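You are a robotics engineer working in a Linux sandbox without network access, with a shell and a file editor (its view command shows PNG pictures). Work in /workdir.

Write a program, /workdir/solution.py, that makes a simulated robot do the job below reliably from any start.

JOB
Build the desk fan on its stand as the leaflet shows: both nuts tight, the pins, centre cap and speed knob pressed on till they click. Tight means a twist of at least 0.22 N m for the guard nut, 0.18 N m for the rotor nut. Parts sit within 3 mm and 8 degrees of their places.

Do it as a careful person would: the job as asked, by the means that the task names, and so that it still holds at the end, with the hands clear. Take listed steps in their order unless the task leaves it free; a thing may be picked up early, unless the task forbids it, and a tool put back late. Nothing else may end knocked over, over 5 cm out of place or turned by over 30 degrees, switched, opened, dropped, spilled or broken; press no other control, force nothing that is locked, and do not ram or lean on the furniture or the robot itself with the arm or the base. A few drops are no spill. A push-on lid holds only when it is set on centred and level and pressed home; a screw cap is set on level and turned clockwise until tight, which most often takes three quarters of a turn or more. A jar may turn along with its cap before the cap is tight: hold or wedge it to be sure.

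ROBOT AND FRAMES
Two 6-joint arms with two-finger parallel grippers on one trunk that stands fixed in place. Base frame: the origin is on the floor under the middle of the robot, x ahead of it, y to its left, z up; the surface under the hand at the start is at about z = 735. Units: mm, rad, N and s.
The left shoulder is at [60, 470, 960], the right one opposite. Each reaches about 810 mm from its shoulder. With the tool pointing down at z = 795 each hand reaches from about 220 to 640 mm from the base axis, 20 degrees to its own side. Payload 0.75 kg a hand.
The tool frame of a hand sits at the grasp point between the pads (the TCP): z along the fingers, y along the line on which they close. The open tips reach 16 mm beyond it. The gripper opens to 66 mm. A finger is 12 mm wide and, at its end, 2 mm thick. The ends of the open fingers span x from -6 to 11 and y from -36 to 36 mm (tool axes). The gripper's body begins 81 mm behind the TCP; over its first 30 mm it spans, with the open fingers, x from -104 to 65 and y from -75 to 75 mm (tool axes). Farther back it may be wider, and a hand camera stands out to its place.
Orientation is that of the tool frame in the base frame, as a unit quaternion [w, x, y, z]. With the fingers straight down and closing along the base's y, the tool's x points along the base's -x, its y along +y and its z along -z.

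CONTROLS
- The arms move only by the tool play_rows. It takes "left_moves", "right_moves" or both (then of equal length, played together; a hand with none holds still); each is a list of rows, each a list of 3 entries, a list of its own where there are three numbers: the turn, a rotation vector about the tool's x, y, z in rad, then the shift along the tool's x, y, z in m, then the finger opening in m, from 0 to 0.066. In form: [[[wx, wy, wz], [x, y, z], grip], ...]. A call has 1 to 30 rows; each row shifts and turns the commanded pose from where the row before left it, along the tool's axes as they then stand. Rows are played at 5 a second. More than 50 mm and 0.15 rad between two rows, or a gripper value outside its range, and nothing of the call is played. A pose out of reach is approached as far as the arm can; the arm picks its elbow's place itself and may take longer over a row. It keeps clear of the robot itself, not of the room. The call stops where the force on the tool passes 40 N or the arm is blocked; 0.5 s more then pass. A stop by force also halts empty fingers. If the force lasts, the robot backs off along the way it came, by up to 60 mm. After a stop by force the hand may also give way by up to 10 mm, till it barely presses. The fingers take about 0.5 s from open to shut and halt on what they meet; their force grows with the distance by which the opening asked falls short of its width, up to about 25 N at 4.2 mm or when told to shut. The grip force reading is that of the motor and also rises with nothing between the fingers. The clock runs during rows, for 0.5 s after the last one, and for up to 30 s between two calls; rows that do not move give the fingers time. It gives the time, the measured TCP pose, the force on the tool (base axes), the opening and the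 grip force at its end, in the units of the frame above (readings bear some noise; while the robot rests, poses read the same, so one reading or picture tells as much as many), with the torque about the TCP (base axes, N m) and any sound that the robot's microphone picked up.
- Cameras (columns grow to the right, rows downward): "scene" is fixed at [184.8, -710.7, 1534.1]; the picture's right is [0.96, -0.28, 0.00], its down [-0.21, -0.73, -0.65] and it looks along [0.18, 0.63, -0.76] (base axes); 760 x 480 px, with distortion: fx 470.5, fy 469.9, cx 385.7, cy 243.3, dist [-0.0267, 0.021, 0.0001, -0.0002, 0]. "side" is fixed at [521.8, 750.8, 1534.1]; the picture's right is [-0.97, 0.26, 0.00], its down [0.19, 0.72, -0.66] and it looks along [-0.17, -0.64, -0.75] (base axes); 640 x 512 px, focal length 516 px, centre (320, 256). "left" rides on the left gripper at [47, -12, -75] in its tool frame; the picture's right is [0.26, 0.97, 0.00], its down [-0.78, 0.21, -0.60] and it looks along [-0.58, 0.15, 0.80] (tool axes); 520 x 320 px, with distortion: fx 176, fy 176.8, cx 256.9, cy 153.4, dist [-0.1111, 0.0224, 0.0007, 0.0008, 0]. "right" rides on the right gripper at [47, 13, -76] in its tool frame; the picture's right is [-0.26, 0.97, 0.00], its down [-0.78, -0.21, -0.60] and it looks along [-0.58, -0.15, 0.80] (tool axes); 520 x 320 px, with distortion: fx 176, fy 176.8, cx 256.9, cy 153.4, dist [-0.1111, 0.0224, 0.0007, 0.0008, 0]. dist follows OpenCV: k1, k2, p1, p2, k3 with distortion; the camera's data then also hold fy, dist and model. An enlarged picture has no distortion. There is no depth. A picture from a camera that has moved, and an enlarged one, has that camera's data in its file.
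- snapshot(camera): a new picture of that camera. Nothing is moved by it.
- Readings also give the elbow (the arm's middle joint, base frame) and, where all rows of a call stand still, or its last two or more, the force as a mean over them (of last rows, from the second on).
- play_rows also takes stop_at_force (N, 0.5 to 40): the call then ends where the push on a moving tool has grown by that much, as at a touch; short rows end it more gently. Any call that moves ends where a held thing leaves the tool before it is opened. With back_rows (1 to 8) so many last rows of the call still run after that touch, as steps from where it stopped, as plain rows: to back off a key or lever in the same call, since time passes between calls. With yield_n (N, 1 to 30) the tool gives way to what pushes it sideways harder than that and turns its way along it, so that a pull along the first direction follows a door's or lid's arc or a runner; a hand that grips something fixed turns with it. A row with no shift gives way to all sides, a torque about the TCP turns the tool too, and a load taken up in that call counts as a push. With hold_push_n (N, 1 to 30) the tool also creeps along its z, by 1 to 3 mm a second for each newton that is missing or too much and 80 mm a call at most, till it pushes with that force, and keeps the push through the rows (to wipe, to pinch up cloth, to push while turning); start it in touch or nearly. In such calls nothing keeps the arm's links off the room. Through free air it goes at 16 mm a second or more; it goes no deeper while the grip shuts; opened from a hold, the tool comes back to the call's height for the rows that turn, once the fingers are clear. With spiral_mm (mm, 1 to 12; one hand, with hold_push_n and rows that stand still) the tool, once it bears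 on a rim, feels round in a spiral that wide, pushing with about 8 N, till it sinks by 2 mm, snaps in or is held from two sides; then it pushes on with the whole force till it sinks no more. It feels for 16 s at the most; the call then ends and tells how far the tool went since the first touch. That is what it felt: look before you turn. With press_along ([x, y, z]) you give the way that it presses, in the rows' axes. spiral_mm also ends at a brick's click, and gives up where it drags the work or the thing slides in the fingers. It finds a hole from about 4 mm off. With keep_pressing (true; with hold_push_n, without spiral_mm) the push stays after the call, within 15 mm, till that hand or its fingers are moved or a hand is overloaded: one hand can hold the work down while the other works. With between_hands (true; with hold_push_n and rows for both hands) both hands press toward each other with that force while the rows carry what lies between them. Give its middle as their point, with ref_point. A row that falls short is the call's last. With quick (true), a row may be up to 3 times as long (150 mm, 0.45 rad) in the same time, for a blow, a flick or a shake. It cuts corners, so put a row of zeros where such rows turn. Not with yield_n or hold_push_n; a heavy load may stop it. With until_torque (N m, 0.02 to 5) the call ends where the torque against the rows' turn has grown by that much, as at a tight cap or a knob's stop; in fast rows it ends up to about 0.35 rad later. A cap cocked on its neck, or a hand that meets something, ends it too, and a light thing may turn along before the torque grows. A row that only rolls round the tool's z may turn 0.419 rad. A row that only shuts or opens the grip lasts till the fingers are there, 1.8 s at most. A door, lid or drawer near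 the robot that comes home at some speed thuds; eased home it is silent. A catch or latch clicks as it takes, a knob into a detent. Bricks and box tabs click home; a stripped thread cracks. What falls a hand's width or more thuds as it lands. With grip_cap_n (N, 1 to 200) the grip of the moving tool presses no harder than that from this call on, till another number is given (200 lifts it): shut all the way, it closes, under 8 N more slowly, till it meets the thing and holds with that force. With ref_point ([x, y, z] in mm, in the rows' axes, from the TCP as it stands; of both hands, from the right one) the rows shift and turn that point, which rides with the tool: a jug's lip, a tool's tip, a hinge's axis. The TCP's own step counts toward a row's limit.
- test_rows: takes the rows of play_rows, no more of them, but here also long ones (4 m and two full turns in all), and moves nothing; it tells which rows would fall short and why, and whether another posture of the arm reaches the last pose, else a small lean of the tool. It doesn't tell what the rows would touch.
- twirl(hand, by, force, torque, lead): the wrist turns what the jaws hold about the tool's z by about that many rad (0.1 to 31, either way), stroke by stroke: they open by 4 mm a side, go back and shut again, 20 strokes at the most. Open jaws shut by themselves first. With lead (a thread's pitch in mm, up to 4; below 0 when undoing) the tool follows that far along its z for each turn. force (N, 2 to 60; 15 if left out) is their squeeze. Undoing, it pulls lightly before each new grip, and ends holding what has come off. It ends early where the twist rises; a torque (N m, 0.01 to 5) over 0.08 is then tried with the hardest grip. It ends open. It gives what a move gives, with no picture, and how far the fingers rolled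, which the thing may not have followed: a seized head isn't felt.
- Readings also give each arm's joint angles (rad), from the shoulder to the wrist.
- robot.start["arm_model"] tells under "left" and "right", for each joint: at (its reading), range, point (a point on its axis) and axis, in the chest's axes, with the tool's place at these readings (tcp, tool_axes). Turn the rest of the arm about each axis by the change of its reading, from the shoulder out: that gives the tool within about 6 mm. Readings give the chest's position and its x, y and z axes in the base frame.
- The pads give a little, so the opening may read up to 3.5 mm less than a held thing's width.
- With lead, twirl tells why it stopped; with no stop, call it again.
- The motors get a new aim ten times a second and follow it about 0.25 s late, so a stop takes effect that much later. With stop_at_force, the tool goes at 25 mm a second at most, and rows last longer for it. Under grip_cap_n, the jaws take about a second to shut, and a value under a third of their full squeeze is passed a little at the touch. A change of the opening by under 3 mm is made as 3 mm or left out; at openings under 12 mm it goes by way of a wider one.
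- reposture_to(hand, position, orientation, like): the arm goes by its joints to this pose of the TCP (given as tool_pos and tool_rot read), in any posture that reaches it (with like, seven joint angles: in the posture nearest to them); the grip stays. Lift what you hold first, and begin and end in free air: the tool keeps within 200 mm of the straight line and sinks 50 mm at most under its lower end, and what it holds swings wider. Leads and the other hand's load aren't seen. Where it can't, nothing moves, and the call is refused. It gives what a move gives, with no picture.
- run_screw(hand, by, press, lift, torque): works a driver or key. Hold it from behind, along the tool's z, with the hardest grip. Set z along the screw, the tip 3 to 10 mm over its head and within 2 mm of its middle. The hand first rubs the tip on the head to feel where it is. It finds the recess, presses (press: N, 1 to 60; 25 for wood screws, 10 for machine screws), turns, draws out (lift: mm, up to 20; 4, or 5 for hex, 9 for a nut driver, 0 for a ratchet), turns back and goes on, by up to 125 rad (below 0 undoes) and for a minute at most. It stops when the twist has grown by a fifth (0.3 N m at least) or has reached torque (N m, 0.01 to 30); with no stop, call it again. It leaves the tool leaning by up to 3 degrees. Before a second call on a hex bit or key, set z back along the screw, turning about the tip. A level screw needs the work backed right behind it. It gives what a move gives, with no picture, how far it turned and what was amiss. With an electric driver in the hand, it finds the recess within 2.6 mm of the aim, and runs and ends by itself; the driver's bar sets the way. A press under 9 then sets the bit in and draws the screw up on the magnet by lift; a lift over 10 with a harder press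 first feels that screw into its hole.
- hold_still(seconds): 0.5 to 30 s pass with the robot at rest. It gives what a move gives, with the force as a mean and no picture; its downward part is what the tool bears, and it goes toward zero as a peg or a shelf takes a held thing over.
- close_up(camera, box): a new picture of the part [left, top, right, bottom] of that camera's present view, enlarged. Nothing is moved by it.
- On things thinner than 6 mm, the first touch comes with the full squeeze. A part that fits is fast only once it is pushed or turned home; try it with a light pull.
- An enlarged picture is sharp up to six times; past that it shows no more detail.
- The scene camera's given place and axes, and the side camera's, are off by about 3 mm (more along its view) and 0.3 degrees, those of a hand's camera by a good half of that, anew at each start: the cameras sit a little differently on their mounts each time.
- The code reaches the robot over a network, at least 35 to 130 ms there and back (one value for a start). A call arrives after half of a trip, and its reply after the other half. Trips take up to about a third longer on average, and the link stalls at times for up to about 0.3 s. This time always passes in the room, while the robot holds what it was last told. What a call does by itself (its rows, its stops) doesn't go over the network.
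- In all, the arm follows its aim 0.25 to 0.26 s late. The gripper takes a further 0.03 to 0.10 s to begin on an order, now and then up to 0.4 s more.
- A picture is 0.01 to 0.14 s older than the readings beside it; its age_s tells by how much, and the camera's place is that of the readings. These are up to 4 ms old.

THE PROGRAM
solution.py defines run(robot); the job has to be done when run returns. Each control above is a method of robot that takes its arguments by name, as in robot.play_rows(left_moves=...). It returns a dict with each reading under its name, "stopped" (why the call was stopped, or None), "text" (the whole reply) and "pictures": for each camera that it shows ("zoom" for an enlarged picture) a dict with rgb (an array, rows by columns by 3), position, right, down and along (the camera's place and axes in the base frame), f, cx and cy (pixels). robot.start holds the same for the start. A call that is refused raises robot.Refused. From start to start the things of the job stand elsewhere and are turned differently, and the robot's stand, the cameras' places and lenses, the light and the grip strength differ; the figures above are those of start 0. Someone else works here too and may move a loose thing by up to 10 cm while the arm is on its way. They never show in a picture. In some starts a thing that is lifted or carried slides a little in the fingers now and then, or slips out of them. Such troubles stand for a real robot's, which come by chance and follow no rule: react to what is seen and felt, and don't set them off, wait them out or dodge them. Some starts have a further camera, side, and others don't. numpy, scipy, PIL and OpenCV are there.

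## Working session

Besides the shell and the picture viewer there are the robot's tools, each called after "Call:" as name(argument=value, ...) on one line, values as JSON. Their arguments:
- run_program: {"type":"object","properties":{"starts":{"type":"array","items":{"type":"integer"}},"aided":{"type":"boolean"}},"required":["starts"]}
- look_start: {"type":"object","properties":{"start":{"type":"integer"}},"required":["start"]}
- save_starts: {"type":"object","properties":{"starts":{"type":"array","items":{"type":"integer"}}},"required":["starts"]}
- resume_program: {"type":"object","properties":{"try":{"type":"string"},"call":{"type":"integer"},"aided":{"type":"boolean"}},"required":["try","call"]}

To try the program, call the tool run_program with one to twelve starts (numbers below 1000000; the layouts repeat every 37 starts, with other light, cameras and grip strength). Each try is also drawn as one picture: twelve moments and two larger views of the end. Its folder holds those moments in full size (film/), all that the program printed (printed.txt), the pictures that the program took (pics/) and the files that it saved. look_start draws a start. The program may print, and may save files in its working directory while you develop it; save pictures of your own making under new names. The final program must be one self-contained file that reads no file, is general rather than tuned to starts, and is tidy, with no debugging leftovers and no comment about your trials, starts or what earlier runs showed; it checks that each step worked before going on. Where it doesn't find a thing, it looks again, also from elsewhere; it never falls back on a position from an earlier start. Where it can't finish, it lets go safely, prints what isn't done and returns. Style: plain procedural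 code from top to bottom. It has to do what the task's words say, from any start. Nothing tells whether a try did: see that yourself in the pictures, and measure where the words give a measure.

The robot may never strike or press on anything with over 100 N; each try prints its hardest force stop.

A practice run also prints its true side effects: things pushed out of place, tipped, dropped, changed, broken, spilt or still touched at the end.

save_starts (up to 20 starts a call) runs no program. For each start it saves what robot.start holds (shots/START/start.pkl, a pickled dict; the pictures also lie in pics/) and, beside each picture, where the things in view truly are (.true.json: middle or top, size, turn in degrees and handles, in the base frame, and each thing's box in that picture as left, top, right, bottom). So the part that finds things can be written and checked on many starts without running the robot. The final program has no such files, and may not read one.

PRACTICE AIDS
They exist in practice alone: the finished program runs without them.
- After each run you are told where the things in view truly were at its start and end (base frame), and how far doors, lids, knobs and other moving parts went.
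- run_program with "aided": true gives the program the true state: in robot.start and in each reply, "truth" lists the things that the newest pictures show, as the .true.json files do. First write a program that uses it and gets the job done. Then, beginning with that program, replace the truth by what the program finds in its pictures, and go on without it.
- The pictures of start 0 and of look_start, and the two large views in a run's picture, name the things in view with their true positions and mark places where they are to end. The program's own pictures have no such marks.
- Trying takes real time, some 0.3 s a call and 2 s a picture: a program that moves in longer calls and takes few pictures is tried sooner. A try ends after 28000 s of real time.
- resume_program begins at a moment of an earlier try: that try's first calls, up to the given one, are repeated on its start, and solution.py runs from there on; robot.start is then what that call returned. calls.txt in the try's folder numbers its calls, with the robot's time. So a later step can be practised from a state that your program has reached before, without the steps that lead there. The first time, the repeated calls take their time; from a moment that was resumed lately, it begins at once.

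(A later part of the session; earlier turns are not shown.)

```bash
cd /workdir; cat dev/src/00_head.py dev/src/10_geometry.py dev/src/25_parts.py dev/src/45_belief.py
```

```text
"""Builds the desk fan as its leaflet shows."""
import itertools
from types import SimpleNamespace

import cv2
import numpy as np
from numpy.linalg import norm
from scipy.linalg import block_diag
from scipy.spatial import ConvexHull
from scipy.spatial.transform import Rotation

PI, DEG = np.pi, np.pi / 180
EDGE_NOISE = 1.0  # px
JOB = SimpleNamespace(robot=None, cov=np.zeros((0, 0)), table=735.0, edge=150.0, ground=None, walls=[], planned=[],
                      clicks=0, tried=[])
ARMS = {}  # each hand's readings and what it was last told
CAMERAS = {}  # each camera's whole view
NODES = {}  # all that has a pose: the hands, the cameras and the parts


class Trouble(Exception):
    """A step did not go as planned."""


# ---------------------------------------------------------------- poses (4 x 4, mm)

def rot(vector):
    return cv2.Rodrigues(np.array(vector, float))[0]


def rotvec(R):
    return Rotation.from_matrix(R[:3, :3]).as_rotvec()


def frame(p=(0, 0, 0), R=np.eye(3)):
    T = np.zeros((*np.shape(p)[:-1], 4, 4))
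    T[..., :3, :3], T[..., :3, 3], T[..., 3, 3] = R, p, 1
    return T


def about_z(a):
    c, s, o = np.cos(a), np.sin(a), np.zeros_like(a)
    return np.array([[c, s, o], [-s, c, o], [o, o, o + 1]]).T


def about_y(a):
    return np.array([[np.cos(a), 0, np.sin(a)], [0, 1, 0], [-np.sin(a), 0, np.cos(a)]])


def upright(x=0.0, y=0.0, z=0.0, yaw=0.0):
    return frame((x, y, z), about_z(yaw))


def inv(T):
    return frame(-T[:3, :3].T @ T[:3, 3], T[:3, :3].T)


def apply(T, points):
    return np.asarray(points, float) @ T[:3, :3].T + T[:3, 3]


def moved(T, shift):
    return frame(T[:3, 3] + shift, T[:3, :3])


def nudged(T, step):
    """T shifted by step[:3] and turned about its own origin by step[3:], both in the outer axes."""
    return frame(T[:3, 3] + step[:3], rot(step[3:]) @ T[:3, :3])


def gap(A, B):
    """The step that nudges A to B."""
    return np.r_[B[:3, 3] - A[:3, 3], rotvec(B[:3, :3] @ A[:3, :3].T)]


def unit(v):
    return v / np.maximum(norm(v, axis=-1, keepdims=True), 1e-9)


def wrap(angle, period=2 * PI):
    return (angle + period / 2) % period - period / 2


def yaw_of(T):
    return np.arctan2(T[1, 0] - T[0, 1], T[0, 0] + T[1, 1])


def lean_of(T):
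    return np.arccos(np.clip(T[2, 2], -1, 1))


def spread(mm, deg):
    """The covariance of a pose from its standard deviations along and about the outer axes."""
    return np.diag(np.r_[np.ones(3) * mm, np.ones(3) * deg * DEG] ** 2)


def lever(arm):
    """How a nudge of one pose nudges another that rides at the end of the vector arm."""
    A = np.eye(6)
    A[:3, 3:] = np.cross(np.eye(3), arm).T
    return A


def carried(cov, arm):
    return lever(arm) @ cov @ lever(arm).T


def turned(cov, R):
    return block_diag(R, R) @ cov @ block_diag(R, R).T


# ---------------------------------------------------------------- the parts (mm; z is the fan's axis, 0 at the foot)

def stand_shape():
    stand, vent, post = new_shape(), new_shape(), new_shape()
    arc = circle(34.1, 0, 16)
    corners = ((33.6, 30.6), (-33.6, 30.6), (-33.6, -100.6), (33.6, -100.6))
    foot = np.array([arc[(4 * k + i) % 16] + (x, y, 0) for k, (x, y) in enumerate(corners) for i in range(5)])
    add_block(stand, foot, (0, 0, 17.2), (0.5, 0, 1))
    add_disc(stand, 60, 93.7, 37.85, rims=(0, 1))
    add_block(stand, rectangle(-17.7, 17.7, -17.7, 17.7, 94.4), (0, 0, 3.3), (2, 2, 2))
    add_disc(stand, 97.7, 109.5, 16, rims=(0, 1), weight=2)
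    add_disc(stand, 109.5, 118.7, 5.95, rims=(0, 0), weight=2)
    add_block(stand, rectangle(-4.2, 4.2, -4.2, 4.2, 118.7), (0, 0, 17.7), (1, 2, 1))
    add_disc(stand, 136.4, 166, 3.95, rims=(0, 0), weight=2)
    add_loop(stand, circle(3, 167, 24), 2)
    add_disc(stand, 19.2, 28.2, 2.95, y=-112.1, weight=3)
    add_loop(vent, rectangle(-1.55, 1.55, 71.5, 84.5, 38.2)[:, [2, 0, 1]])
    add_block(post, rectangle(40.7, 50.8, -13, 13, 19.2), (0, 0, 49.6), (0, 0.4, 0.4))
    add_loop(post, circle(9.3, 51.6, 24)[:, [2, 0, 1]] + (0, 0, 54.5))
    return joined((stand, np.eye(4)), (repeated(vent, 18, 10 * DEG), np.eye(4)), (repeated(post, 2), np.eye(4)))


def guard_shape(centre, wire, lug_foot, lug_top):
    """The centre piece with 24 wires, each bent once, and four lugs."""
    spoke, lug = new_shape(), new_shape()
    for a, b in zip(wire, wire[1:]):
        add_tube(spoke, (a[0], 0, a[1]), (b[0], 0, b[1]), 1.06, weight=0.3)
    add_block(lug, rectangle(91, 109.55, -8.1, 8.1, lug_foot), (0, 0, lug_top - lug_foot - 1), (0, 0, 0))
    foot, top = (rectangle(91, 109.55, -8.1, 8.1, z) for z in (lug_foot, lug_top))
    add_edges(lug, np.r_[foot[:3], top[:3], foot[1:3]], np.r_[foot[1:], top[1:], top[1:3]], 3)
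    for half, z in ((3.8, lug_top), (2.82, lug_top - 1)):
        add_loop(lug, rectangle(100 - half, 100 + half, -half, half, z), 2)
    return joined((centre, np.eye(4)), (repeated(spoke, 24, 7.5 * DEG), np.eye(4)),
                  (repeated(lug, 4, PI / 4), np.eye(4)))


def rear_guard_shape():
    shape = new_shape()
    add_disc(shape, 30.5, 44.5, 91.05, 86.9)
    add_tube(shape, (0, 0, 0), (0, 0, 3.5), 36.05, bore=23)
    add_loop(shape, circle(36.05, 3.5))
    add_loop(shape, rectangle(-18.5, 18.5, -18.5, 18.5, 3.5), 3)
    return guard_shape(shape, ((36, 2.55), (77.8, 9.55), (88.4, 30.5)), 36.5, 44.5)


def front_guard_shape():
    shape = new_shape()
    add_disc(shape, 5, 17, 91.05, 86.9)
    add_disc(shape, 0.2, 5, 86, 83.4, rims=(0.5, 0), weight=0.5)
    add_loop(shape, circle(83.4, 5, 96), 0.5)
    add_disc(shape, 44.7, 60.5, 21.9, rims=(0.5, 1), weight=2)
    add_disc(shape, 60.5, 66.7, 4.85, weight=2)
    return guard_shape(shape, ((21.9, 47.9), (75.6, 38.2), (88.4, 17)), 5, 11)


def round_shape(r, height, bore=0.0, shoulder=1.0):
    shape = new_shape()
    add_disc(shape, 0, height, r, bore, rims=(1, shoulder))
    return shape


def turned_shape(*profile):
    """A convex body of revolution from rings (radius, height, weight); a ring of weight 0 shows only in the outline."""
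    shape = new_shape()
    shape["body"] = np.concatenate([circle(r, z) for r, z, _ in profile])
    for r, z, weight in profile:
        add_loop(shape, circle(r, z), weight)
    for (r0, z0, _), (r1, z1, _) in zip(profile, profile[1:]):
        add_tube(shape, (0, 0, z0), (0, 0, z1), r0, r1, weight=0)
    return shape


def cover_shape():
    shape = round_shape(26.05, 15)
    add_loop(shape, circle(4.4, 15, 24), 2)
    return shape


def hub_shape():
    shape, slot = round_shape(26.05, 18, shoulder=0), new_shape()
    add_loop(shape, rectangle(-4.35, 4.35, -4.35, 4.35, 18), 2)
    half = np.array([[13.5, 6, 18], [20.5, 6, 18], [20.5, 2.4, 18], [25.95, 2.4, 18], [25.95, 2.4, 3.9]])
    line = np.r_[half[::-1] * (1, -1, 1), half]
    add_loop(slot, line, 1.5)
    rim = circle(26.05, 18, 68)[1:17]
    add_edges(slot, rim[:-1], rim[1:], 1.5)
    return joined((shape, np.eye(4)), (repeated(slot, 4), np.eye(4)))


def blade_shape():
    """The root stands at the origin and the paddle points along x."""
    shape, paddle = new_shape(), new_shape()
    add_block(shape, rectangle(-3.2, 3.2, -5.55, 5.55, 0), (0, 0, 25.9), (2, 2, 2))
    add_block(shape, rectangle(3.2, 27.7, -1.77, 1.77, 0), (0, 0, 12.8), (0.5, 0.5, 1))
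    outline = [(19.1, -17.5), (20.9, -19.9), (43.6, -27.4), (50.8, -25.8), (56.5, -19.7), (60.9, -12.4), (59.6, 6.8),
               (57.2, 11.9), (52.1, 15.5), (39.1, 17.4), (20.5, 7.3), (19.1, 5.2)]
    add_block(paddle, np.c_[outline, np.full(12, -0.56)], (0, 0, 1.12), (1, 0, 1))
    return joined((shape, np.eye(4)), (paddle, frame((0, 0, 11.1), rot((21.4 * DEG, 0, 0)))))


def pin_shape():
    """The origin is under the head and the shank points down."""
    shape = round_shape(6.45, 11.6)
    add_disc(shape, -11, 0, 2.15, rims=(0, 0))
    add_tube(shape, (0, 0, -13.5), (0, 0, -11), 0.95, 2.15)
    add_loop(shape, circle(0.95, -13.5, 12))
    return shape


def rack_shape():
    shape = new_shape()
    add_block(shape, rectangle(-68, 68, -17.9, 17.9, 0), (0, 0, 18.5), (1e-3, 0, 0.5))
    shape["body"] = shape["edges"][:, :3]
    for x in (-51, -17, 17, 51):
        add_loop(shape, circle(2.8, 18.5, 16, x), 3)
    return shape


SHAPES = {
    "stand": stand_shape(), "knob": turned_shape((13.1, 0, 0), (13.1, 13, 0), (12.6, 14.4, 0), (11.2, 15, 0)),
    "rear guard": rear_guard_shape(), "guard nut": round_shape(25.05, 12, 16.45), "spacer": round_shape(10, 10, 6.45),
    "hub": hub_shape(), "blade": blade_shape(), "cover": cover_shape(),
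    "rotor nut": turned_shape((14.05, 0, 0), (14.05, 15.5, 0.3), (8, 19.7, 0), (2, 21, 0)),
    "front guard": front_guard_shape(), "pin": pin_shape(), "rack": rack_shape(),
    "cap": turned_shape((19, 0, 0), (19, 7.5, 0), (17.5, 10.3, 0.5))}
ROUND = ("knob", "guard nut", "spacer", "cover", "rotor nut", "pin", "cap")
CLICKING = ("knob", "pin", "cap")
TIGHT = {"guard nut": 0.22, "rotor nut": 0.18}  # N m


# ---------------------------------------------------------------- where everything is: one Kalman filter
# Each node has a pose in its parent's frame (None is the room). A hand hangs on its arm's six unknown joint
# offsets, a hand camera and a held part on the hand, and a mounted part on the stand.

SLACK = spread(0.8, 0.2)  # what the joint offsets leave unexplained
SLACK_FADES = 0.7  # rad of joint travel


def add_node(name, parent, pose, cov, **more):
    NODES[name] = {"parent": parent, "pose": pose, "slot": slice(len(JOB.cov), len(JOB.cov) + 6), **more}
    JOB.cov = block_diag(JOB.cov, cov)


def put_node(name, parent, pose, cov):
    """Forgets what was known of the node and begins anew."""
    node = NODES[name]
    node.update(parent=parent, pose=pose)
    JOB.cov[node["slot"]], JOB.cov[:, node["slot"]] = 0, 0
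    JOB.cov[node["slot"], node["slot"]] = cov


def located(name):
    """A node's pose in the room, and how the filter's state nudges it."""
    if name is None:
        return np.eye(4), np.zeros((6, len(JOB.cov)))
    node = NODES[name]
    outer, A = located(node["parent"])
    if "hand" in node:
        q = ARMS[node["hand"]]["q"] + node["pose"]
        A[:, node["slot"]] = jacobian(node["hand"], q)
        return tool_at(node["hand"], q), A
    X = outer @ node["pose"]
    A = lever(X[:3, 3] - outer[:3, 3]) @ A
    A[:, node["slot"]] += block_diag(outer[:3, :3], outer[:3, :3])
    return X, A


def where(name):
    return located(name)[0]


def relative(name, other):
    """A node's pose in the room, and how the state nudges it against the other node."""
    (X, A), (Y, B) = located(name), located(other)
    return X, A - lever(X[:3, 3] - Y[:3, 3]) @ B


def learn(A, info, pull):
    """Takes in a measurement of the nudge A @ state, given as its information and information times value."""
    gain = JOB.cov @ A.T @ np.linalg.inv(np.eye(6) + info @ A @ JOB.cov @ A.T)
    step = gain @ pull
    JOB.cov = JOB.cov - gain @ info @ A @ JOB.cov
    JOB.cov = (JOB.cov + JOB.cov.T) / 2
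    for node in NODES.values():
        part = step[node["slot"]]
        node["pose"] = node["pose"] + part if "hand" in node else nudged(node["pose"], part)


def pin_down(name, other, pose, cov):
    """Takes in that a node stands at pose in the other's frame, within cov in that frame's axes."""
    (X, A), Y = relative(name, other), where(other)
    info = np.linalg.inv(turned(cov, Y[:3, :3]))
    learn(A, info, info @ gap(X, Y @ pose))


def hang(name, parent):
    """From now on the node rides with this parent."""
    (X, A), Y, slot = relative(name, parent), where(parent), NODES[name]["slot"]
    F = np.eye(len(JOB.cov))
    F[slot] = block_diag(Y[:3, :3].T, Y[:3, :3].T) @ A
    JOB.cov = F @ JOB.cov @ F.T
    NODES[name].update(parent=parent, pose=inv(Y) @ X)


def loosen(name, cov):
    """The node may have moved by cov, in its parent's axes."""
    JOB.cov[NODES[name]["slot"], NODES[name]["slot"]] += cov


def take_readings(reply):
    JOB.clicks += any(line.startswith("heard") and "snap" in line for line in reply["text"].split("\n"))
    for hand, arm in ARMS.items():
        q, rough = joints_for(hand, read_pose(reply, hand)), read_joints(reply, hand)
        q = q if abs(q - rough).max() < 0.05 else rough
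        keep, node = np.exp(-norm((q - arm["q"]) * [1, 1, 1, 1, 1, 0.5]) / SLACK_FADES), NODES[hand]
        node["pose"] = nudged(np.eye(4), keep * gap(np.eye(4), node["pose"]))
        JOB.cov[node["slot"]] *= keep
        JOB.cov[:, node["slot"]] *= keep
        loosen(hand, (1 - keep ** 2) * SLACK)
        twist = read_pose(reply, hand)[:3, 2] @ reply[hand + "_torque"]
        arm.update(q=q, width=reply[hand + "_grip_width"], twist=twist)
        arm["force"] = np.array(reply[hand + "_force"])  # dev


def begin(robot):
    JOB.robot = robot
    for hand in HANDS:
        T = read_pose(robot.start, hand)
        q = joints_for(hand, T)
        ARMS[hand] = {"q": q, "aim": q + SAG, "side": np.zeros(6), "opening": 66.0}
        at_tips = jacobian(hand, joints_for(hand, pointing((400, 150 * SIDE[hand], JOB.table + 100))))[:3] / 6
        offsets = np.linalg.inv(np.diag((np.array([2, 2, 2.5, 3, 3, 3]) * DEG) ** -2) + at_tips.T @ at_tips)
        add_node(hand + " arm", None, np.zeros(6), offsets, hand=hand)
        add_node(hand, hand + " arm", np.eye(4), SLACK)
    for name, picture in robot.start["pictures"].items():
        CAMERAS[name] = view_of(picture)
        if name in HANDS:
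            mount = inv(read_pose(robot.start, name)) @ CAMERAS[name]["pose"]
            add_node(name + " camera", name, mount, spread(1.8, 0.2))
        else:
            add_node(name + " camera", None, CAMERAS[name]["pose"], spread(4, 0.3))
    take_readings(robot.start)
```

```bash
cd /workdir; cat dev/src/60_planning.py dev/src/65_finding.py
```

```text
# ---------------------------------------------------------------- planning grips and ways

# kind: the width between the fingers, the height of the fingertips on the part, and the gap at each open finger
GRIPS = {"stand": (32, 101, 8), "knob": (26, 6, 7), "rear guard": (4, 34, 8), "guard nut": (50, 7.5, 7),
         "spacer": (20, 4, 7), "hub": (52, 8, 7), "blade": (11, 18, 6), "cover": (52, 7, 7),
         "rotor nut": (28, 7.5, 7), "front guard": (44, 53, 8), "pin": (13, 4.2, 6), "cap": (38, 3.5, 7)}
TILTS = (0, 15, 28, 38, 47)
# on a lying pin: the fingers' turn from square across it, their roll about it, their place along it, and the width
LYING_GRIPS = ((0, 0, 7, 13), (0, -11, 7, 13), (0, 11, 7, 13), (90, 0, -1, 25), (-22, 0, 6, 16), (22, 0, 6, 16),
               (-70, 0, -1, 25), (70, 0, -1, 25))
LYING_TILTS = (-36, -28, -18, -9, 0, 9, 18, 28, 36, 45)
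RELAY = 1.5  # what it costs to put a part down on its way and take it anew


def tips_at(p, yaw, tilt):
    """The tool's pose with the lower corner of its fingertips at the height of p."""
    return pointing(np.add(p, (0, 0, 4 * abs(np.sin(tilt)))), yaw, tilt) @ frame(-TIP)


def raised(T, mm):
    return frame((0, 0, mm)) @ T


def robot_body(hand):
    """The robot's platform, the arm's own foot, and the place where the other arm is parked."""
    shape, (x, y, z) = new_shape(), SHOULDER[hand]
    add_block(shape, rectangle(-100, 182, -600, 600, z - 228), (0, 0, 100))
    add_disc(shape, z - 128, z - 50, 110, x=x, y=y)
    add_disc(shape, z - 50, z + 50, 62, x=x, y=y)
    add_block(shape, rectangle(-50, 150, -y * 0.25, -y, JOB.table + 240), (0, 0, 330))
    return shape


def hand_balls(opening):
    """Balls (place and radius) that fill the hand."""
    balls = [(x, side * (opening / 2 + y), z, r) for side in (-1, 1)
             for z, x0, x1, y, r in ((15, 0, 7.5, 1, 1), (9, -1.5, 8, 2.3, 2), (1, -3, 8.5, 4.3, 3),
                                     (-9, -5, 9, 6.8, 4.7), (-22, -7, 10, 10, 7), (-42, -17, 16, 14, 10),
                                     (-65, -17, 16, 14, 10))
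             for x in (x0, (x0 + x1) / 2, x1)]
    balls += [(x, y, -97, 17) for x in (-16, 16) for y in (-60, -30, 0, 30, 60)]
    balls += [(50, y, -84, 16) for y in (-12, 12)] + [(x, y, -103, 22) for x in (-84, -50) for y in (-8, 8)]
    balls += [(-88, 0, -135, 28), (-45, 0, -135, 28), (0, 0, -135, 42), (0, 0, -185, 38)]
    return np.array(balls, float)


def distances(shape, points):
    """How far each point lies from the shape's solids."""
    t, out = shape["tubes"], np.full(len(points), 1e3)
    if len(t):
        axis, length = unit(t[:, 3:6] - t[:, :3]), norm(t[:, 3:6] - t[:, :3], axis=1)
        along = points @ axis.T - (t[:, :3] * axis).sum(1)
        square = (points ** 2).sum(1)[:, None] - 2 * points @ t[:, :3].T + (t[:, :3] ** 2).sum(1) - along ** 2
        radius = np.sqrt(np.maximum(square, 0))
        across = np.maximum(radius - t[:, 6:8].max(1), np.where(t[:, 8] > 0, t[:, 8] - radius, -1e3))
        beyond = np.maximum(-along, along - length)
        outside = np.hypot(np.maximum(across, 0), np.maximum(beyond, 0))
        out = (outside + np.minimum(np.maximum(across, beyond), 0)).min(1)
    for planes in shape["blocks"]:
        out = np.minimum(out, (points @ planes[:, :3].T - planes[:, 3]).max(1))
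    return out


def standing(*left_out):
    """The pairs of shape and pose of all things in the room."""
    return [(shape_of(name), where(name)) for name in parts() if name not in left_out] + JOB.walls


def obstacles(hand, things):
    """What the hand must keep clear of: each thing's shape, the inverse of its pose, and its size."""
    return [(shape, inv(X), norm(shape["edges"][:, :3], axis=1).max())
            for shape, X in things + [(robot_body(hand), np.eye(4))]]


def room_around(balls, things, enough=30.0):
    """Each ball's distance to the nearest thing, as far as it is less than enough."""
    room = np.full(len(balls), enough)
    for shape, back, size in things:
        points = apply(back, balls[:, :3])
        near = norm(points, axis=1) < size + balls[:, 3] + enough
        if near.any():
            room[near] = np.minimum(room[near], distances(shape, points[near]) - balls[near, 3])
    return room


def forearm_balls(hand, q):
    _, points, _ = linkage(hand, q)
    return np.c_[np.linspace(points[3], points[2], 6), np.full(6, 40.0)]


def arm_cost(hand, T, rise):
    """How awkward it is for the arm to come down by rise mm to each tool pose; infinite where it cannot."""
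    low, high = joints_to(hand, T), joints_to(hand, raised(T, rise))
    elbow = np.minimum(low[..., 2], high[..., 2])
    roll = np.maximum(abs(low), abs(high))[..., [3, 5]].max(-1)
    cost = (12 * np.maximum(0.95 - elbow, 0) ** 2 + 4 * np.maximum(0.6 - low[..., 4], 0)
            + 20 * np.maximum(low[..., 1] - 1.1, 0) + 8 * np.maximum(roll - 2.5, 0)
            + 0.1 * abs(low[..., 5]) + 2 * np.arccos(np.clip(-T[..., 2, 2], -1, 1)) ** 2)
    return np.where(np.isnan(cost), np.inf, cost)


def crowding(hand, T, opening, things, rise):
    """How tight it is for the hand to come down by rise mm to T with its fingers so far open."""
    balls = hand_balls(opening)
    wanted = np.clip(2 + 0.12 * (15 - balls[:, 2]), 2, 14)
    balls[:, :3] = apply(T, balls[:, :3])
    swept = [balls + (0, 0, z, 0) for z in np.linspace(0, rise, 4)]
    room = room_around(np.concatenate(swept + [forearm_balls(hand, joints_to(hand, T))]), things)
    beside = room[:4 * len(balls)].reshape(4, -1).min(0)
    beside = np.minimum(beside, balls[:, 2] - balls[:, 3] - JOB.table + 2 * (balls[:, 3] < 2.5))
    share = np.r_[beside / wanted, room[4 * len(balls):] / 15]
    least = np.r_[np.where(wanted < 7, 0.2, 0.5), np.full(6, 0.5)]
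    return np.inf if (share < least).any() else 3 * max(1.6 - share.min(), 0) ** 2


def grips_on(kind, X):
    """The tool poses, in the part's frame, that hold it as it stands or lies at X, and the widths that they meet."""
    width, height, _ = GRIPS[kind]
    tilts, turns = np.array(TILTS) * DEG, np.arange(24) * PI / 12
    if lean_of(X) > 45 * DEG:
        heading, grips = np.arctan2(-X[1, 2], -X[0, 2]), []
        for (turn, roll, along, width), flip, tilt in itertools.product(LYING_GRIPS, (0, PI), LYING_TILTS):
            T = tips_at((*apply(X, (0, 0, along))[:2], JOB.table + 3), heading + turn * DEG + flip, tilt * DEG)
            grips.append((upright(yaw=roll * DEG) @ inv(X) @ T, width))
    elif kind == "blade":
        grips = [(tips_at((0, 0, height), k * PI / 2, tilt), (width, 6.4)[k % 2]) for k in range(4) for tilt in tilts]
    elif kind == "rear guard":
        grips = [(upright(yaw=turn) @ tips_at((89, 0, height), side * PI / 2, tilt), width)
                 for turn in turns[np.isin(np.arange(24) % 6, (0, 1, 5))] for side in (-1, 1) for tilt in tilts]
    else:
        centred = frame((2.5 * (kind in TIGHT), 0, 0))  # a nut's axis has to be that of the wrist
        grips = [(tips_at((0, 0, height), turn, tilt) @ centred, width) for turn in turns for tilt in tilts]
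    return np.array([T for T, _ in grips]), np.array([w for _, w in grips], float)


def holding_costs(poses, grips, openings, things, rise, head_start=0.0, span=np.inf):
    """The cost of each hand, pose of the part and grip. Only those are worked out that, with their head start,
    come within span of the best; the others count as infinite."""
    tools, known, things = poses[:, None] @ grips, {}, [obstacles(hand, things) for hand in HANDS]
    cost = np.array([arm_cost(hand, tools, rise) for hand in HANDS])
    for hand, T in JOB.tried:
        cost[HANDS.index(hand)] += 1.5 * (norm((tools - T)[..., :3, :] * [300, 300, 300, 1], axis=(-2, -1)) < 90)
    total, best, out = cost + head_start, np.inf, np.full(cost.shape, np.inf)
    for h, p, g in zip(*np.unravel_index(np.argsort(total, None), total.shape)):
        if total[h, p, g] >= best + span:
            break
        key = (h, openings[g], *np.round(tools[p, g, :3].ravel(), 1))
        if key not in known:
            known[key] = crowding(HANDS[h], tools[p, g], openings[g], things[h], rise)
        out[h, p, g] = cost[h, p, g] + known[key]
        best = min(best, total[h, p, g] + known[key])
    return out


def taking_costs(name, things):
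    """The grips on the part, their widths, the openings for them, and the cost of each hand and grip."""
    kind, X = NODES[name]["kind"], where(name)
    grips, widths = grips_on(kind, X)
    openings = np.minimum(widths + 2 * GRIPS[kind][2], 66)
    return grips, widths, openings, holding_costs(X[None], grips, openings, things + [(shape_of(name), X)], 35)


def footprint(shape, X):
    """The outline of a thing on the table's map."""
    return cv2.convexHull(np.int32(apply(X, shape["edges"][:, :3])[:, 1::-1] - CORNER[::-1]))


def free_spots(name):
    """Poses in which the part could rest on the table the way it last did, and what each adds to the cost."""
    X, free = NODES[name]["rest"], JOB.ground.copy()
    for shape, Y in standing(name) + JOB.planned:
        cv2.fillConvexPoly(free, footprint(shape, Y), 0)
    (v, u), radius = cv2.minEnclosingCircle(footprint(shape_of(name), X))
    middle = np.r_[CORNER + (u, v), 0]
    room = cv2.distanceTransform(free, cv2.DIST_L2, 3)[::25, ::25] - radius
    places, room = np.c_[GRID[::25, ::25][room > 14], np.zeros((room > 14).sum())], room[room > 14]
    turns = np.array([upright(yaw=k * PI / 6) @ moved(X, -middle) for k in range(12)])
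    detour = 0.001 * norm((places - where(name)[:3, 3])[:, :2], axis=1) + 0.02 * np.maximum(40 - room, 0)
    return (frame(places)[:, None] @ turns).reshape(-1, 4, 4), np.repeat(detour, len(turns))


def plan(name, goals, rise, straight=False, aside=False, relay=RELAY):
    """The easiest way to take the part to one of the goals, or to a spot on the table if it is easier to go on
    from there (with aside, in any case). With straight, only a grip along its axis will do at the goal."""
    others = standing(name)
    grips, widths, openings, taking = taking_costs(name, others)
    askew = np.arcsin(np.minimum(abs(grips[:, 2, 1]), 1))
    taking += askew + 5 * np.sin(2 * askew)
    barred = np.where((askew > 0.1) | straight & (grips[:, 2, 2] > -0.999), np.inf, 0)
    putting = holding_costs(goals, grips, widths + 8, [] if aside else others, rise, barred, 6) + barred

    def best_of(total, poses, final):
        h, p, g = np.unravel_index(total.argmin(), total.shape)
        return {"cost": total.min(), "hand": HANDS[h], "grip": grips[g], "width": widths[g], "opening": openings[g],
                "goal": poses[p], "index": p, "final": final}

    best, onward = best_of(taking + putting + (np.inf if aside else 0), goals, True), putting.min(1, keepdims=True)
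    if best["cost"] <= taking.min() + onward.min() + relay:
        return best
    spots, detour = free_spots(name)
    reach = np.array([arm_cost(hand, spots[:, None] @ grips, 35) for hand in HANDS])
    for onward in (onward, onward.min(0, keepdims=True)):  # failing all else, the other hand goes on from there
        least = (taking + reach).min((0, 2)) + (reach + onward).min((0, 2)) + detour + relay
        for k in np.argsort(least)[:400]:
            if least[k] + 0.3 >= best["cost"]:
                break
            spot = spots[k:k + 1]
            second = (holding_costs(spot, grips, openings, others + JOB.planned, 35, onward, 0) + onward).min()
            first = holding_costs(spot, grips, openings, others, 35, taking + second, 0) + taking
            best = min(best, best_of(first + second + detour[k] + relay, spot, False), key=lambda way: way["cost"])
        if best["cost"] < np.inf:
            break
    return best


def held_by(hand):
    return next((name for name in parts() if NODES[name]["parent"] == hand), None)


def way_is_clear(hand, path, opening, things, margin):
    balls, load = hand_balls(opening), held_by(hand)
    if load:
        points = apply(NODES[load]["pose"], skin_of(shape_of(load)))
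        balls = np.r_[balls, np.c_[points, np.zeros(len(points))]]
    for a, b in zip(path, path[1:]):
        swept = []
        for q in np.linspace(a, b, 2 + int(norm(b - a) / 0.04)):
            swept += [np.c_[apply(true_tool(hand, q), balls[:, :3]), balls[:, 3]], forearm_balls(hand, q)]
        swept = np.concatenate(swept)
        if min(room_around(swept, things).min(), (swept[:, 2] - swept[:, 3]).min() - JOB.table) < margin:
            return False
    return True


def skin_of(shape):
    """Some points spread over the shape."""
    edges = shape["edges"]
    total = np.cumsum(norm(edges[:, :3] - edges[:, 3:6], axis=1) + 1e-6)
    marks = np.linspace(0, total[-1], 120, endpoint=False)
    index = np.searchsorted(total, marks)
    share = ((total[index] - marks) / np.diff(total, prepend=0)[index])[:, None]
    return edges[index, :3] * share + edges[index, 3:6] * (1 - share)


def column(hand, T, rise):
    """Joint readings from T up by rise. Where the arm gets too short, the tool leans toward it or the column ends."""
    path, toward = [], unit(np.cross((0, 0, 1), SHOULDER[hand] - T[:3, 3]))
    for z in np.linspace(0, rise, 1 + int(np.ceil(rise / 25))):
        leaning = [nudged(T, np.r_[0, 0, z, lean * DEG * toward]) for lean in range(1 + int(z / 4))]
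        q = joints_to(hand, np.array(leaning), 0.06 * (z < 30))
        if not np.isnan(q).all():
            path.append(q[np.nanargmax(np.minimum(q[:, 2], 0.65))])
        elif path:
            break
    return path


def travel(hand, T, opening=None):
    """Goes up, across and down to T, as low as is clear."""
    start, things = where(hand), obstacles(hand, standing(held_by(hand)))
    widest = max(ARMS[hand]["opening"], opening or 0)
    path_through(hand, [T])
    if norm(gap(start, T) * [1, 1, 0, 60, 60, 60]) < 14:
        return slide_to(hand, T, 12, opening, rest=1)
    home = joints_to(hand, pointing((350, 290 * SIDE[hand], JOB.table + 330), -0.55 * SIDE[hand], 20 * DEG))
    for margin, via in itertools.product((14, 5), ([], [home])):
        for level in np.arange(min(start[2, 3], T[2, 3]), JOB.table + 380, 20):
            rising = [ARMS[hand]["q"]] + column(hand, start, max(level - start[2, 3], 0))[1:]
            sinking = column(hand, T, max(level - T[2, 3], 0))[::-1]
            if way_is_clear(hand, rising[-1:] + via + sinking[:1], widest, things, margin):
                return follow(hand, rising[1:] + via + sinking, opening, rest=1)
    raise Trouble(f"no clear way for the {hand} arm")


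def parking(hand):
    """The pose in which the arm is folded over the robot's own stand, out of the cameras' way."""
    return pointing((60, 240 * SIDE[hand], JOB.table + 260), -PI / 2 * SIDE[hand])


def is_parked(hand):
    return norm(gap(where(hand), parking(hand))[:3]) < 40


def park(hand):
    if not is_parked(hand):
        travel(hand, parking(hand))


def other_hand(hand):
    return HANDS[1 - HANDS.index(hand)]


# ---------------------------------------------------------------- surveying the table

ON_TABLE = spread((1e3, 1e3, 0.1), (0.05, 0.05, 1e3))
PATROL = ((400, -0.95), (380, -0.45), (260, -0.2), (470, -0.7), (470, -0.2), (330, 0.15), (300, -1.1))


def names_of(kind):
    count = LOOKS[kind][0]
    return [kind] if count == 1 else [f"{kind} {k + 1}" for k in range(count)]


def rest_on_table(name):
    """Takes in that the part rests on the table."""
    X, rest = where(name), resting(NODES[name]["kind"])
    axis = unit(X[:3, 2] * [1, 1, 0]) if lean_of(rest) > 1 else np.array([0, 0, 1.0])
    pose = frame((*X[:2, 3], rest[2, 3]), rot(np.cross(X[:3, 2], axis)) @ X[:3, :3])
    pin_down(name, None, pose, spread((1e3, 1e3, 0.2), (2, 2, 1e3)) if lean_of(rest) > 1 else ON_TABLE)
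    NODES[name]["rest"] = where(name)


def spotted(name, kind, X, camera):
    """Takes in that the camera has shown the part at X."""
    eye = where(camera + " camera")
    sight = unit(apply(inv(eye), X[:3, 3]))
    cov = spread(1.5, 5)
    cov[:3, :3] += np.outer(sight, sight) * 20 ** 2
    if name not in NODES:
        add_node(name, None, X, cov, kind=kind)
    put_node(name, camera + " camera", inv(eye) @ X, cov)
    hang(name, None)
    rest_on_table(name)


def search_near(camera, name, reach, least):
    """Searches round about for a thing on the table, with all that is on it. Gives whether it was found."""
    X, (_, mark, *_, yaws), shape = where(name), LOOKS[NODES[name]["kind"]], shape_of(name)
    view = zoom(camera, corners_of(name), 3 * reach)
    if view is None:
        return False
    if name == "stand":
        shape = joined(*[(shape_of(other), inv(X) @ where(other)) for other in [name] + mounted()])
    middle, screen = frame(apply(X, mark)), joined(*robot_parts(camera))
    cov = spread((reach, reach, 1.5), (0.5, 0.5, np.ptp(yaws[:2]) / 2.5 + 0.1))
    best = max((fit(shape, middle @ upright(yaw=yaw * DEG) @ inv(middle) @ X, cov, [view], screen) for yaw in yaws),
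               key=lambda found: found["match"] * min(found["count"], 100))
    say("SEARCH", name, camera, best["match"], best["count"], gap(X, best["pose"]))  # dev
    if best["match"] > least and best["count"] > 40:
        spotted(name, NODES[name]["kind"], best["pose"], camera)
        return True
    return False


def top_views():
    """Views of the table, first from the fixed cameras and then from the hands; the arms keep out of them."""
    for hand in HANDS:
        park(hand)
    for camera in fixed_cameras():
        yield scan(camera)
    for (radius, heading), hand in itertools.product(PATROL, HANDS):
        heading *= SIDE[hand]
        park(other_hand(hand))
        travel(hand, pointing(apply(upright(*SHOULDER[hand][:2], JOB.table, heading), (radius, 0, 250)), heading), 66)
        yield scan(hand)


def find(names):
    """Searches the table for these parts, from as many places as it takes. Gives those that it did not find."""
    missing = list(names)
    for view in top_views():
        for kind in LOOKS:
            wanted = [name for name in names_of(kind) if name in missing]
            taken = [(shape_of(name), where(name)) for name in parts() if name not in missing]
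            for name, X in zip(wanted, sightings(view, kind, len(wanted), taken) if wanted else ()):
                spotted(name, kind, X, view["camera"])
                missing.remove(name)
        if not missing:
            break
    return missing


def calibrate(hand):
    """Learns how the arm's readings err, by looking at the stand and the guards from several postures."""
    park(other_hand(hand))
    for name, turn, height in (("stand", 0.5, 220), ("stand", -0.5, 280), ("guard", 0.0, 160)):
        if name == "guard":
            name = min(("rear guard", "front guard"), key=lambda n: norm(where(n)[:3, 3] - SHOULDER[hand]))
        target = where(name)[:3, 3]
        heading = np.arctan2(*(target - SHOULDER[hand])[1::-1]) + turn
        poses = [pointing(apply(upright(*target, heading), (-back, 0, height)), heading, tilt * DEG)
                 for back, tilt in ((90, 0), (140, 10), (200, 15), (270, 25), (340, 30))]
        things = obstacles(hand, standing())
        for T in poses:
            if arm_cost(hand, T, 0) < 1.5 and crowding(hand, T, 66, things, 0) < 0.1:
                travel(hand, T)
                for large in (name, *sorted({"stand", "rear guard", "front guard"} - {name})):
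                    look(hand, large)
                break


def map_ground(view):
    """Notes where the table is bare or has only parts on it, and the leaflet's board behind them."""
    free, first = np.uint8(view["wood"]), JOB.edge - CORNER[0]
    for name in parts():
        outline = cv2.convexHull(np.int32(project(view, corners_of(name))))
        cv2.fillConvexPoly(free, outline, 1)
        cv2.polylines(free, [outline], True, 1, 14)
    free = cv2.medianBlur(free, 5)
    free[:first] = 0
    JOB.ground = free
    bulky = cv2.morphologyEx(np.uint8((view["rgb"][..., 0] > 0) & (free == 0)), cv2.MORPH_OPEN, np.ones((25, 25)))
    behind = bulky[first + 300:, ::20]
    foot = np.where(behind.any(0) & (free[first:first + 300, ::20].mean(0) > 0.5), behind.argmax(0), np.nan)
    for k in np.flatnonzero(abs(np.diff(foot)) < 8):
        wall = new_shape()
        add_block(wall, rectangle(0, 20, -5, 25, 0), (70, 0, 290))
        JOB.walls.append((wall, upright(JOB.edge + 300 + foot[k:k + 2].min(), CORNER[1] + 20 * k, JOB.table)))


def survey():
    for hand in HANDS:
        find_own_fingers(hand)
    large = ["stand", "rear guard", "front guard"]
    missing = find(large)
    if missing:
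        raise Trouble("could not find the " + ", ".join(missing))
    for camera, name in itertools.product(fixed_cameras(), large):
        look(camera, name)
    for hand in HANDS:
        calibrate(hand)
    find([name for kind in LOOKS for name in names_of(kind) if name not in large])
    for hand in HANDS:
        park(hand)
    map_ground(scan("scene"))
```

```bash
cd /workdir; cat dev/src/70_handling.py dev/src/80_mounting.py
```

```text
# ---------------------------------------------------------------- taking parts and putting them down

def look_at_load(hand, name):
    """Looks how the part sits in the fingers now."""
    slips = [spread((mm, 0.1, mm), (deg / 4, deg, deg / 4)) for mm, deg in ((0.6, 1), (2.5, 5), (5, 14))]
    loosen(name, slips[0])
    return look(hand, name, *slips[1:], least=0.55)


def check_load(hand, name):
    if ARMS[hand]["width"] < 1 or not look_at_load(hand, name):
        raise Trouble(f"the {name} is not in the hand as it should be")


def grasp(name, way):
    hand, grip = way["hand"], way["grip"]
    park(other_hand(hand))
    hover = max(35, corners_of(name)[:, 2].max() - apply(where(name) @ grip, TIP)[2] + 12)
    travel(hand, raised(where(name) @ grip, hover), way["opening"])
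    loosen(name, on_top(1.5, 5 * (NODES[name]["kind"] in ("pin", "blade", "hub"))))
    found = look(hand, name, on_top(6, 20), least=0.58)
    doubtful = NODES[name]["parent"] is None and (not found or NODES[name]["kind"] == "pin" and found["match"] < 0.88)
    shifted = doubtful and search_near(hand, name, 8, found["match"] + 0.1 if found else 0.72)
    if shifted or not found:
        if not shifted and name != "stand":
            del NODES[name]
        raise Trouble(f"the {name} is not where it was")
    slide_to(hand, raised(where(name) @ grip, hover - 22), 8, rest=1)
    look(hand, name, on_top(6, 20))
    slide_to(hand, where(name) @ grip, 5)
    settle(hand, where(name) @ grip, (1.2, 1.2, 1.5), TIP)
    if set_fingers(hand, 0, 4)["stopped"]:
        set_fingers(hand, 0, 4)
    say("grip", name, ARMS[hand]["width"], gap(where(hand), where(name) @ grip)[:3])  # dev
    if not -7 < ARMS[hand]["width"] - way["width"] < 2 or ARMS[hand]["width"] < 1:
        raise Trouble(f"the fingers did not close on the {name}")
    hang(name, hand)
    loosen(name, spread((0.7, 2, 0.4), (2, 1, 3)))


def take(name, way):
    grasp(name, way)
    slide_to(way["hand"], raised(where(way["hand"]), 28), 7, rest=1)
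    check_load(way["hand"], name)


def draw_up(hand, rise):
    follow(hand, column(hand, where(hand), rise)[1:] or [ARMS[hand]["q"]], rest=1)


def let_go(hand, name, parent, by=10):
    """Opens the fingers by so much and draws the hand up from the part, which stays with parent."""
    set_fingers(hand, min(ARMS[hand]["width"] + by, 66), 3)
    hang(name, parent)
    loosen(name, spread(1.2, 2))
    rebase(hand)
    draw_up(hand, max(corners_of(name)[:, 2].max() - apply(where(hand), TIP)[2], 0) + 22)


def put_down(hand, name, X):
    travel(hand, raised(X @ inv(NODES[name]["pose"]), 18))
    look_at_load(hand, name)
    for _ in range(4):
        slide_to(hand, raised(X @ inv(NODES[name]["pose"]), -1.5), 4, rest=1)
        if where(name)[2, 3] - X[2, 3] < 0.7:
            break
    let_go(hand, name, None)
    rest_on_table(name)
    look(hand, name, on_top(6, 20))


def fetch(name, goals, rise, straight=False):
    """Gets the part into a hand that can take it to one of the goals, by way of the table if need be."""
    for k in range(4):
        way = plan(name, goals, rise, straight, relay=RELAY * (1 + k))
        say("PLAN", name, way["hand"], "cost %.2f" % way["cost"], way["final"], way["goal"][:3, 3].round(), "tilt", (np.arccos(-0.999999 * np.array([(where(name) @ way["grip"])[2, 2], (way["goal"] @ way["grip"])[2, 2]])) / DEG).round())  # dev
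        if way["cost"] == np.inf:
            break
        take(name, way)
        if way["final"]:
            return way
        put_down(way["hand"], name, way["goal"])
    raise Trouble(f"no way to bring the {name} to its place")


# ---------------------------------------------------------------- mounting a part

# kind: the part that takes it, and its heights on the stand where it meets something narrow
FITS = {"knob": ("stand", 28.2), "rear guard": ("stand", 97.7), "guard nut": ("stand", 109.5),
        "spacer": ("stand", 167, 136.4), "hub": ("stand", 167, 136.4), "blade": ("hub", 138.9),
        "cover": ("stand", 167, 155), "rotor nut": ("stand", 167), "front guard": ("rear guard", 139),
        "pin": ("front guard", 158.8), "cap": ("front guard", 201.3)}
FIRMLY = (7, 11, 15, 19, 23, 27, 30, 33)  # N
IN_THE_GRIP = {"knob": FIRMLY[:5], "cap": FIRMLY[:5], "pin": FIRMLY[:1]}  # what they bear without slipping


def fan_for(kind):
    """The stand's frame as the part that takes this kind shows it."""
    base = FITS[kind][0]
    return where(base) @ upright(z=-SEATS.get(base, 0))


def height_of(name):
    return (inv(fan_for(NODES[name]["kind"])) @ where(name))[2, 3]


def open_seats(name):
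    kind = NODES[name]["kind"]
    seats = seats_for(kind)
    for other in mounted():
        if other != name and NODES[other]["kind"] == kind:
            seats = seats[norm((fan_for(kind) @ seats - where(other))[:, :3, 3], axis=1) > 12]
    return seats


def tool_for(name, seat, height):
    """The tool's pose that holds the part over its seat, at this height on the stand."""
    return fan_for(NODES[name]["kind"]) @ raised(seat, height - seat[2, 3]) @ inv(NODES[name]["pose"])


def look_at_fan(cameras, *names):
    """Looks how the stand has shifted, and at these parts."""
    loosen("stand", on_top(1, 0.5))
    guard = [name for name in mounted() if name in ("rear guard", "front guard")][-1:]
    for last in (False, True):
        found = [look(camera, "stand", on_top(4, 4), on_top(10, 15), least=0.66) for camera in cameras]
        if any(found) or last or not any(search_near(c, "stand", 45, 0.68) for c in cameras if c not in HANDS):
            break
    for camera, name in itertools.product(cameras, dict.fromkeys(guard + list(names))):
        if name != "stand":
            look(camera, name, *[] if any(found) else [on_top(2, 1.5)])


def nearest_seat(name):
    seats = open_seats(name)
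    misses = fan_for(NODES[name]["kind"]) @ seats - where(name)
    return seats[norm(misses[:, :3] * [30, 30, 30, 1], axis=(1, 2)).argmin()]


def off_seat(name):
    """How far the part is from the nearest seat: mm sideways, mm too high, and degrees."""
    miss = inv(fan_for(NODES[name]["kind"]) @ nearest_seat(name)) @ where(name)
    angle = lean_of(miss) if NODES[name]["kind"] in ROUND else norm(rotvec(miss))
    return norm(miss[:2, 3]), miss[2, 3], angle / DEG


def suppose_in_place(name, parent):
    """For a part that has left the fingers at its place: it most likely stands in there."""
    kind = NODES[name]["kind"]
    base = FITS[kind][0]
    put_node(name, base, inv(where(base)) @ fan_for(kind) @ raised(nearest_seat(name), 3), spread((1, 1, 3), 3))
    hang(name, parent)


def bring(name):
    """Fetches the part and holds it over its place. Gives the hand and the seat."""
    kind = NODES[name]["kind"]
    (base, gate, *_), seats = FITS[kind], open_seats(name)
    proud = 4 * (kind == "pin")  # the fingers leave a pin before it is pressed home
    way = fetch(name, raised(fan_for(kind) @ seats, proud), gate - SEATS[kind] - proud + 22, kind in TIGHT)
    hand, seat = way["hand"], seats[way["index"]]
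    for rise in (max(25, 160 - gate) if kind != "knob" else 25, 0):
        above = column(hand, tool_for(name, seat, gate + 18), rise)
        if not above:
            raise Trouble(f"out of the {hand} arm's reach")
        travel(hand, true_tool(hand, above[-1]))
        check_load(hand, name)
        look_at_fan([*fixed_cameras(), hand], base, name)
    return hand, seat


def line_up(hand, name, seat, gate):
    """Holds the part just over its way in."""
    if height_of(name) < gate + 3:
        slide_to(hand, raised(where(hand), gate + 9 - height_of(name)), 4)
    slide_to(hand, tool_for(name, seat, gate + 6), 5, rest=1)
    check_load(hand, name)
    look_at_fan([hand], FITS[NODES[name]["kind"]][0])
    settle(hand, tool_for(name, seat, gate + 2.5), (0.6, 1.2, 0.8), NODES[name]["pose"][:3, 3])
    say("lined up", off_seat(name)[0] < 0.7, rel(name))  # dev


def press_down(hand, name, forces, height):
    press(hand, NODES[name]["pose"][:3, 3], forces, height_of(name) - height)


def feel_round(hand):
    """Feels in a spiral for the way in."""
    arm, down = ARMS[hand], (-where(hand)[2, :3]).tolist()
    if not send(hand, [arm["aim"]] * 5, hold_push_n=8, spiral_mm=3, press_along=down)["stopped"]:
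        send(hand, [arm["aim"]] * 8, hold_push_n=1, press_along=down)
        arm["aim"] = arm["q"] + SAG


def enter(hand, name, seat, gate):
    """Gets the part past a narrow place."""
    inside = max(gate - 2.5, seat[2, 3] + 1.5)
    for _ in range(4):
        line_up(hand, name, seat, gate)
        push_to(hand, tool_for(name, seat, max(gate - 5.5, seat[2, 3] - 2)), 2)
        say("pushed", rel(name))  # dev
        press_down(hand, name, (4,), inside)
        if height_of(name) > inside and not JOB.clicks and name != "rear guard":  # held by its rim, it would tip
            feel_round(hand)
            say("spiral", rel(name))  # dev
            press_down(hand, name, (4,), inside)
        if JOB.clicks:
            return
        check_load(hand, name)
        look_at_fan([hand], FITS[NODES[name]["kind"]][0])
        aside, _, angle = off_seat(name)
        say("load", rel(name), np.array(off_seat(name)))  # dev
        if height_of(name) < inside + 0.5 and aside < 3 and angle < 9:
            return
    raise Trouble(f"the {name} does not go in")


def release(hand, name):
    bear(hand, 0)
    let_go(hand, name, FITS[NODES[name]["kind"]][0])
    if off_seat(name)[1] < -2:
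        suppose_in_place(name, NODES[name]["parent"])


def check_seat(hand, name):
    """Looks whether the part sits as it should, unless a click or its twist has shown that. One that has yet to click
    only has to stand in its place."""
    kind = NODES[name]["kind"]
    base = FITS[kind][0]
    loosen(name, spread((0.5, 0.5, 2), 1))
    look_at_fan([*fixed_cameras(), hand], base)
    found = [look(camera, name, spread(3, 6)) for camera in (hand, *fixed_cameras())]
    say("DONE", rel(name), np.array(off_seat(name)), [bool(f) for f in found])  # dev
    allowed = (3, 9, 12) if kind in CLICKING else (2.4, 1.8, 6.5)
    if not (JOB.clicks or kind in TIGHT or any(found) and (np.abs(off_seat(name)) < allowed).all()):
        hang(name, None)
        raise Trouble(f"the {name} does not sit right")
    if JOB.clicks or kind not in CLICKING:
        seat = inv(where(base)) @ fan_for(kind) @ nearest_seat(name)
        pin_down(name, base, seat, spread((0.4, 0.4, 1), (0.7, 0.7, 1e3 if kind in ROUND else 1.5)))


def top_of(name):
    return frame(apply(where(name), (0, 0, shape_of(name)["edges"][:, 2].max())))


def press_home(name):
    """Presses on the middle of the part with the shut fingertips."""
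    touches = np.array([pointing((0, 0, 0), turn * PI / 12, tilt * DEG) @ frame(-NAIL)
                        for turn in range(24) for tilt in TILTS])
    cost = holding_costs(top_of(name)[None], touches, np.zeros(len(touches)), standing(name), 20)
    cost += np.array([[[0.7 * is_parked(hand)]] for hand in HANDS])
    if cost.min() == np.inf:
        raise Trouble(f"no way to press on the {name}")
    h, _, g = np.unravel_index(cost.argmin(), cost.shape)
    hand, touch = HANDS[h], touches[g]
    say("PLAN press", hand, "cost %.2f" % cost.min(), np.arccos(-touch[2, 2]) / DEG)  # dev
    park(other_hand(hand))
    travel(hand, raised(top_of(name) @ touch, 20), 0)
    look_at_fan([hand], name)
    slide_to(hand, raised(top_of(name) @ touch, 3.5), 5)
    settle(hand, raised(top_of(name) @ touch, 3.5), (0.9, 1.5, 3), NAIL)
    push_to(hand, raised(top_of(name) @ touch, -2))
    say("down", apply(where(hand), NAIL) - top_of(name)[:3, 3])  # dev
    JOB.tried.append((hand, where(hand)))
    press(hand, NAIL, FIRMLY, off_seat(name)[1] + 6, top_of(name)[:3, 3])
    bear(hand, 0)
    draw_up(hand, 30)
    loosen(name, spread((0, 0, 4), 2))
    return hand


def put_on(name):
    kind = NODES[name]["kind"]
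    hand, seat = bring(name)
    for gate in FITS[kind][1:]:
        if gate == FITS[kind][1] or height_of(name) > gate - 2.5:
            enter(hand, name, seat, gate)
    if not JOB.clicks and (kind in CLICKING or height_of(name) > SEATS[kind] + 1.2):
        push_to(hand, tool_for(name, seat, SEATS[kind] - 1))
        say("down", rel(name))  # dev
        press_down(hand, name, IN_THE_GRIP.get(kind, (3, 7)), SEATS[kind] + (-2.5 if kind in CLICKING else 0.7))
    if kind == "front guard":  # its lugs have to lie right over those of the rear guard
        settle(hand, tool_for(name, seat, SEATS[kind] + 1), (0.6, 1, 0.4), NODES[name]["pose"][:3, 3])
    if kind == "pin" and not JOB.clicks and height_of(name) > SEATS[kind] + 5.5:  # it may stand on the lower lug
        feel_round(hand)
        say("spiral", rel(name))  # dev
    release(hand, name)
    check_seat(hand, name)
    for _ in range(2):
        if kind in CLICKING and not JOB.clicks:
            check_seat(press_home(name), name)
    if kind in CLICKING and not JOB.clicks:
        hang(name, None)
        raise Trouble(f"the {name} did not click")
```

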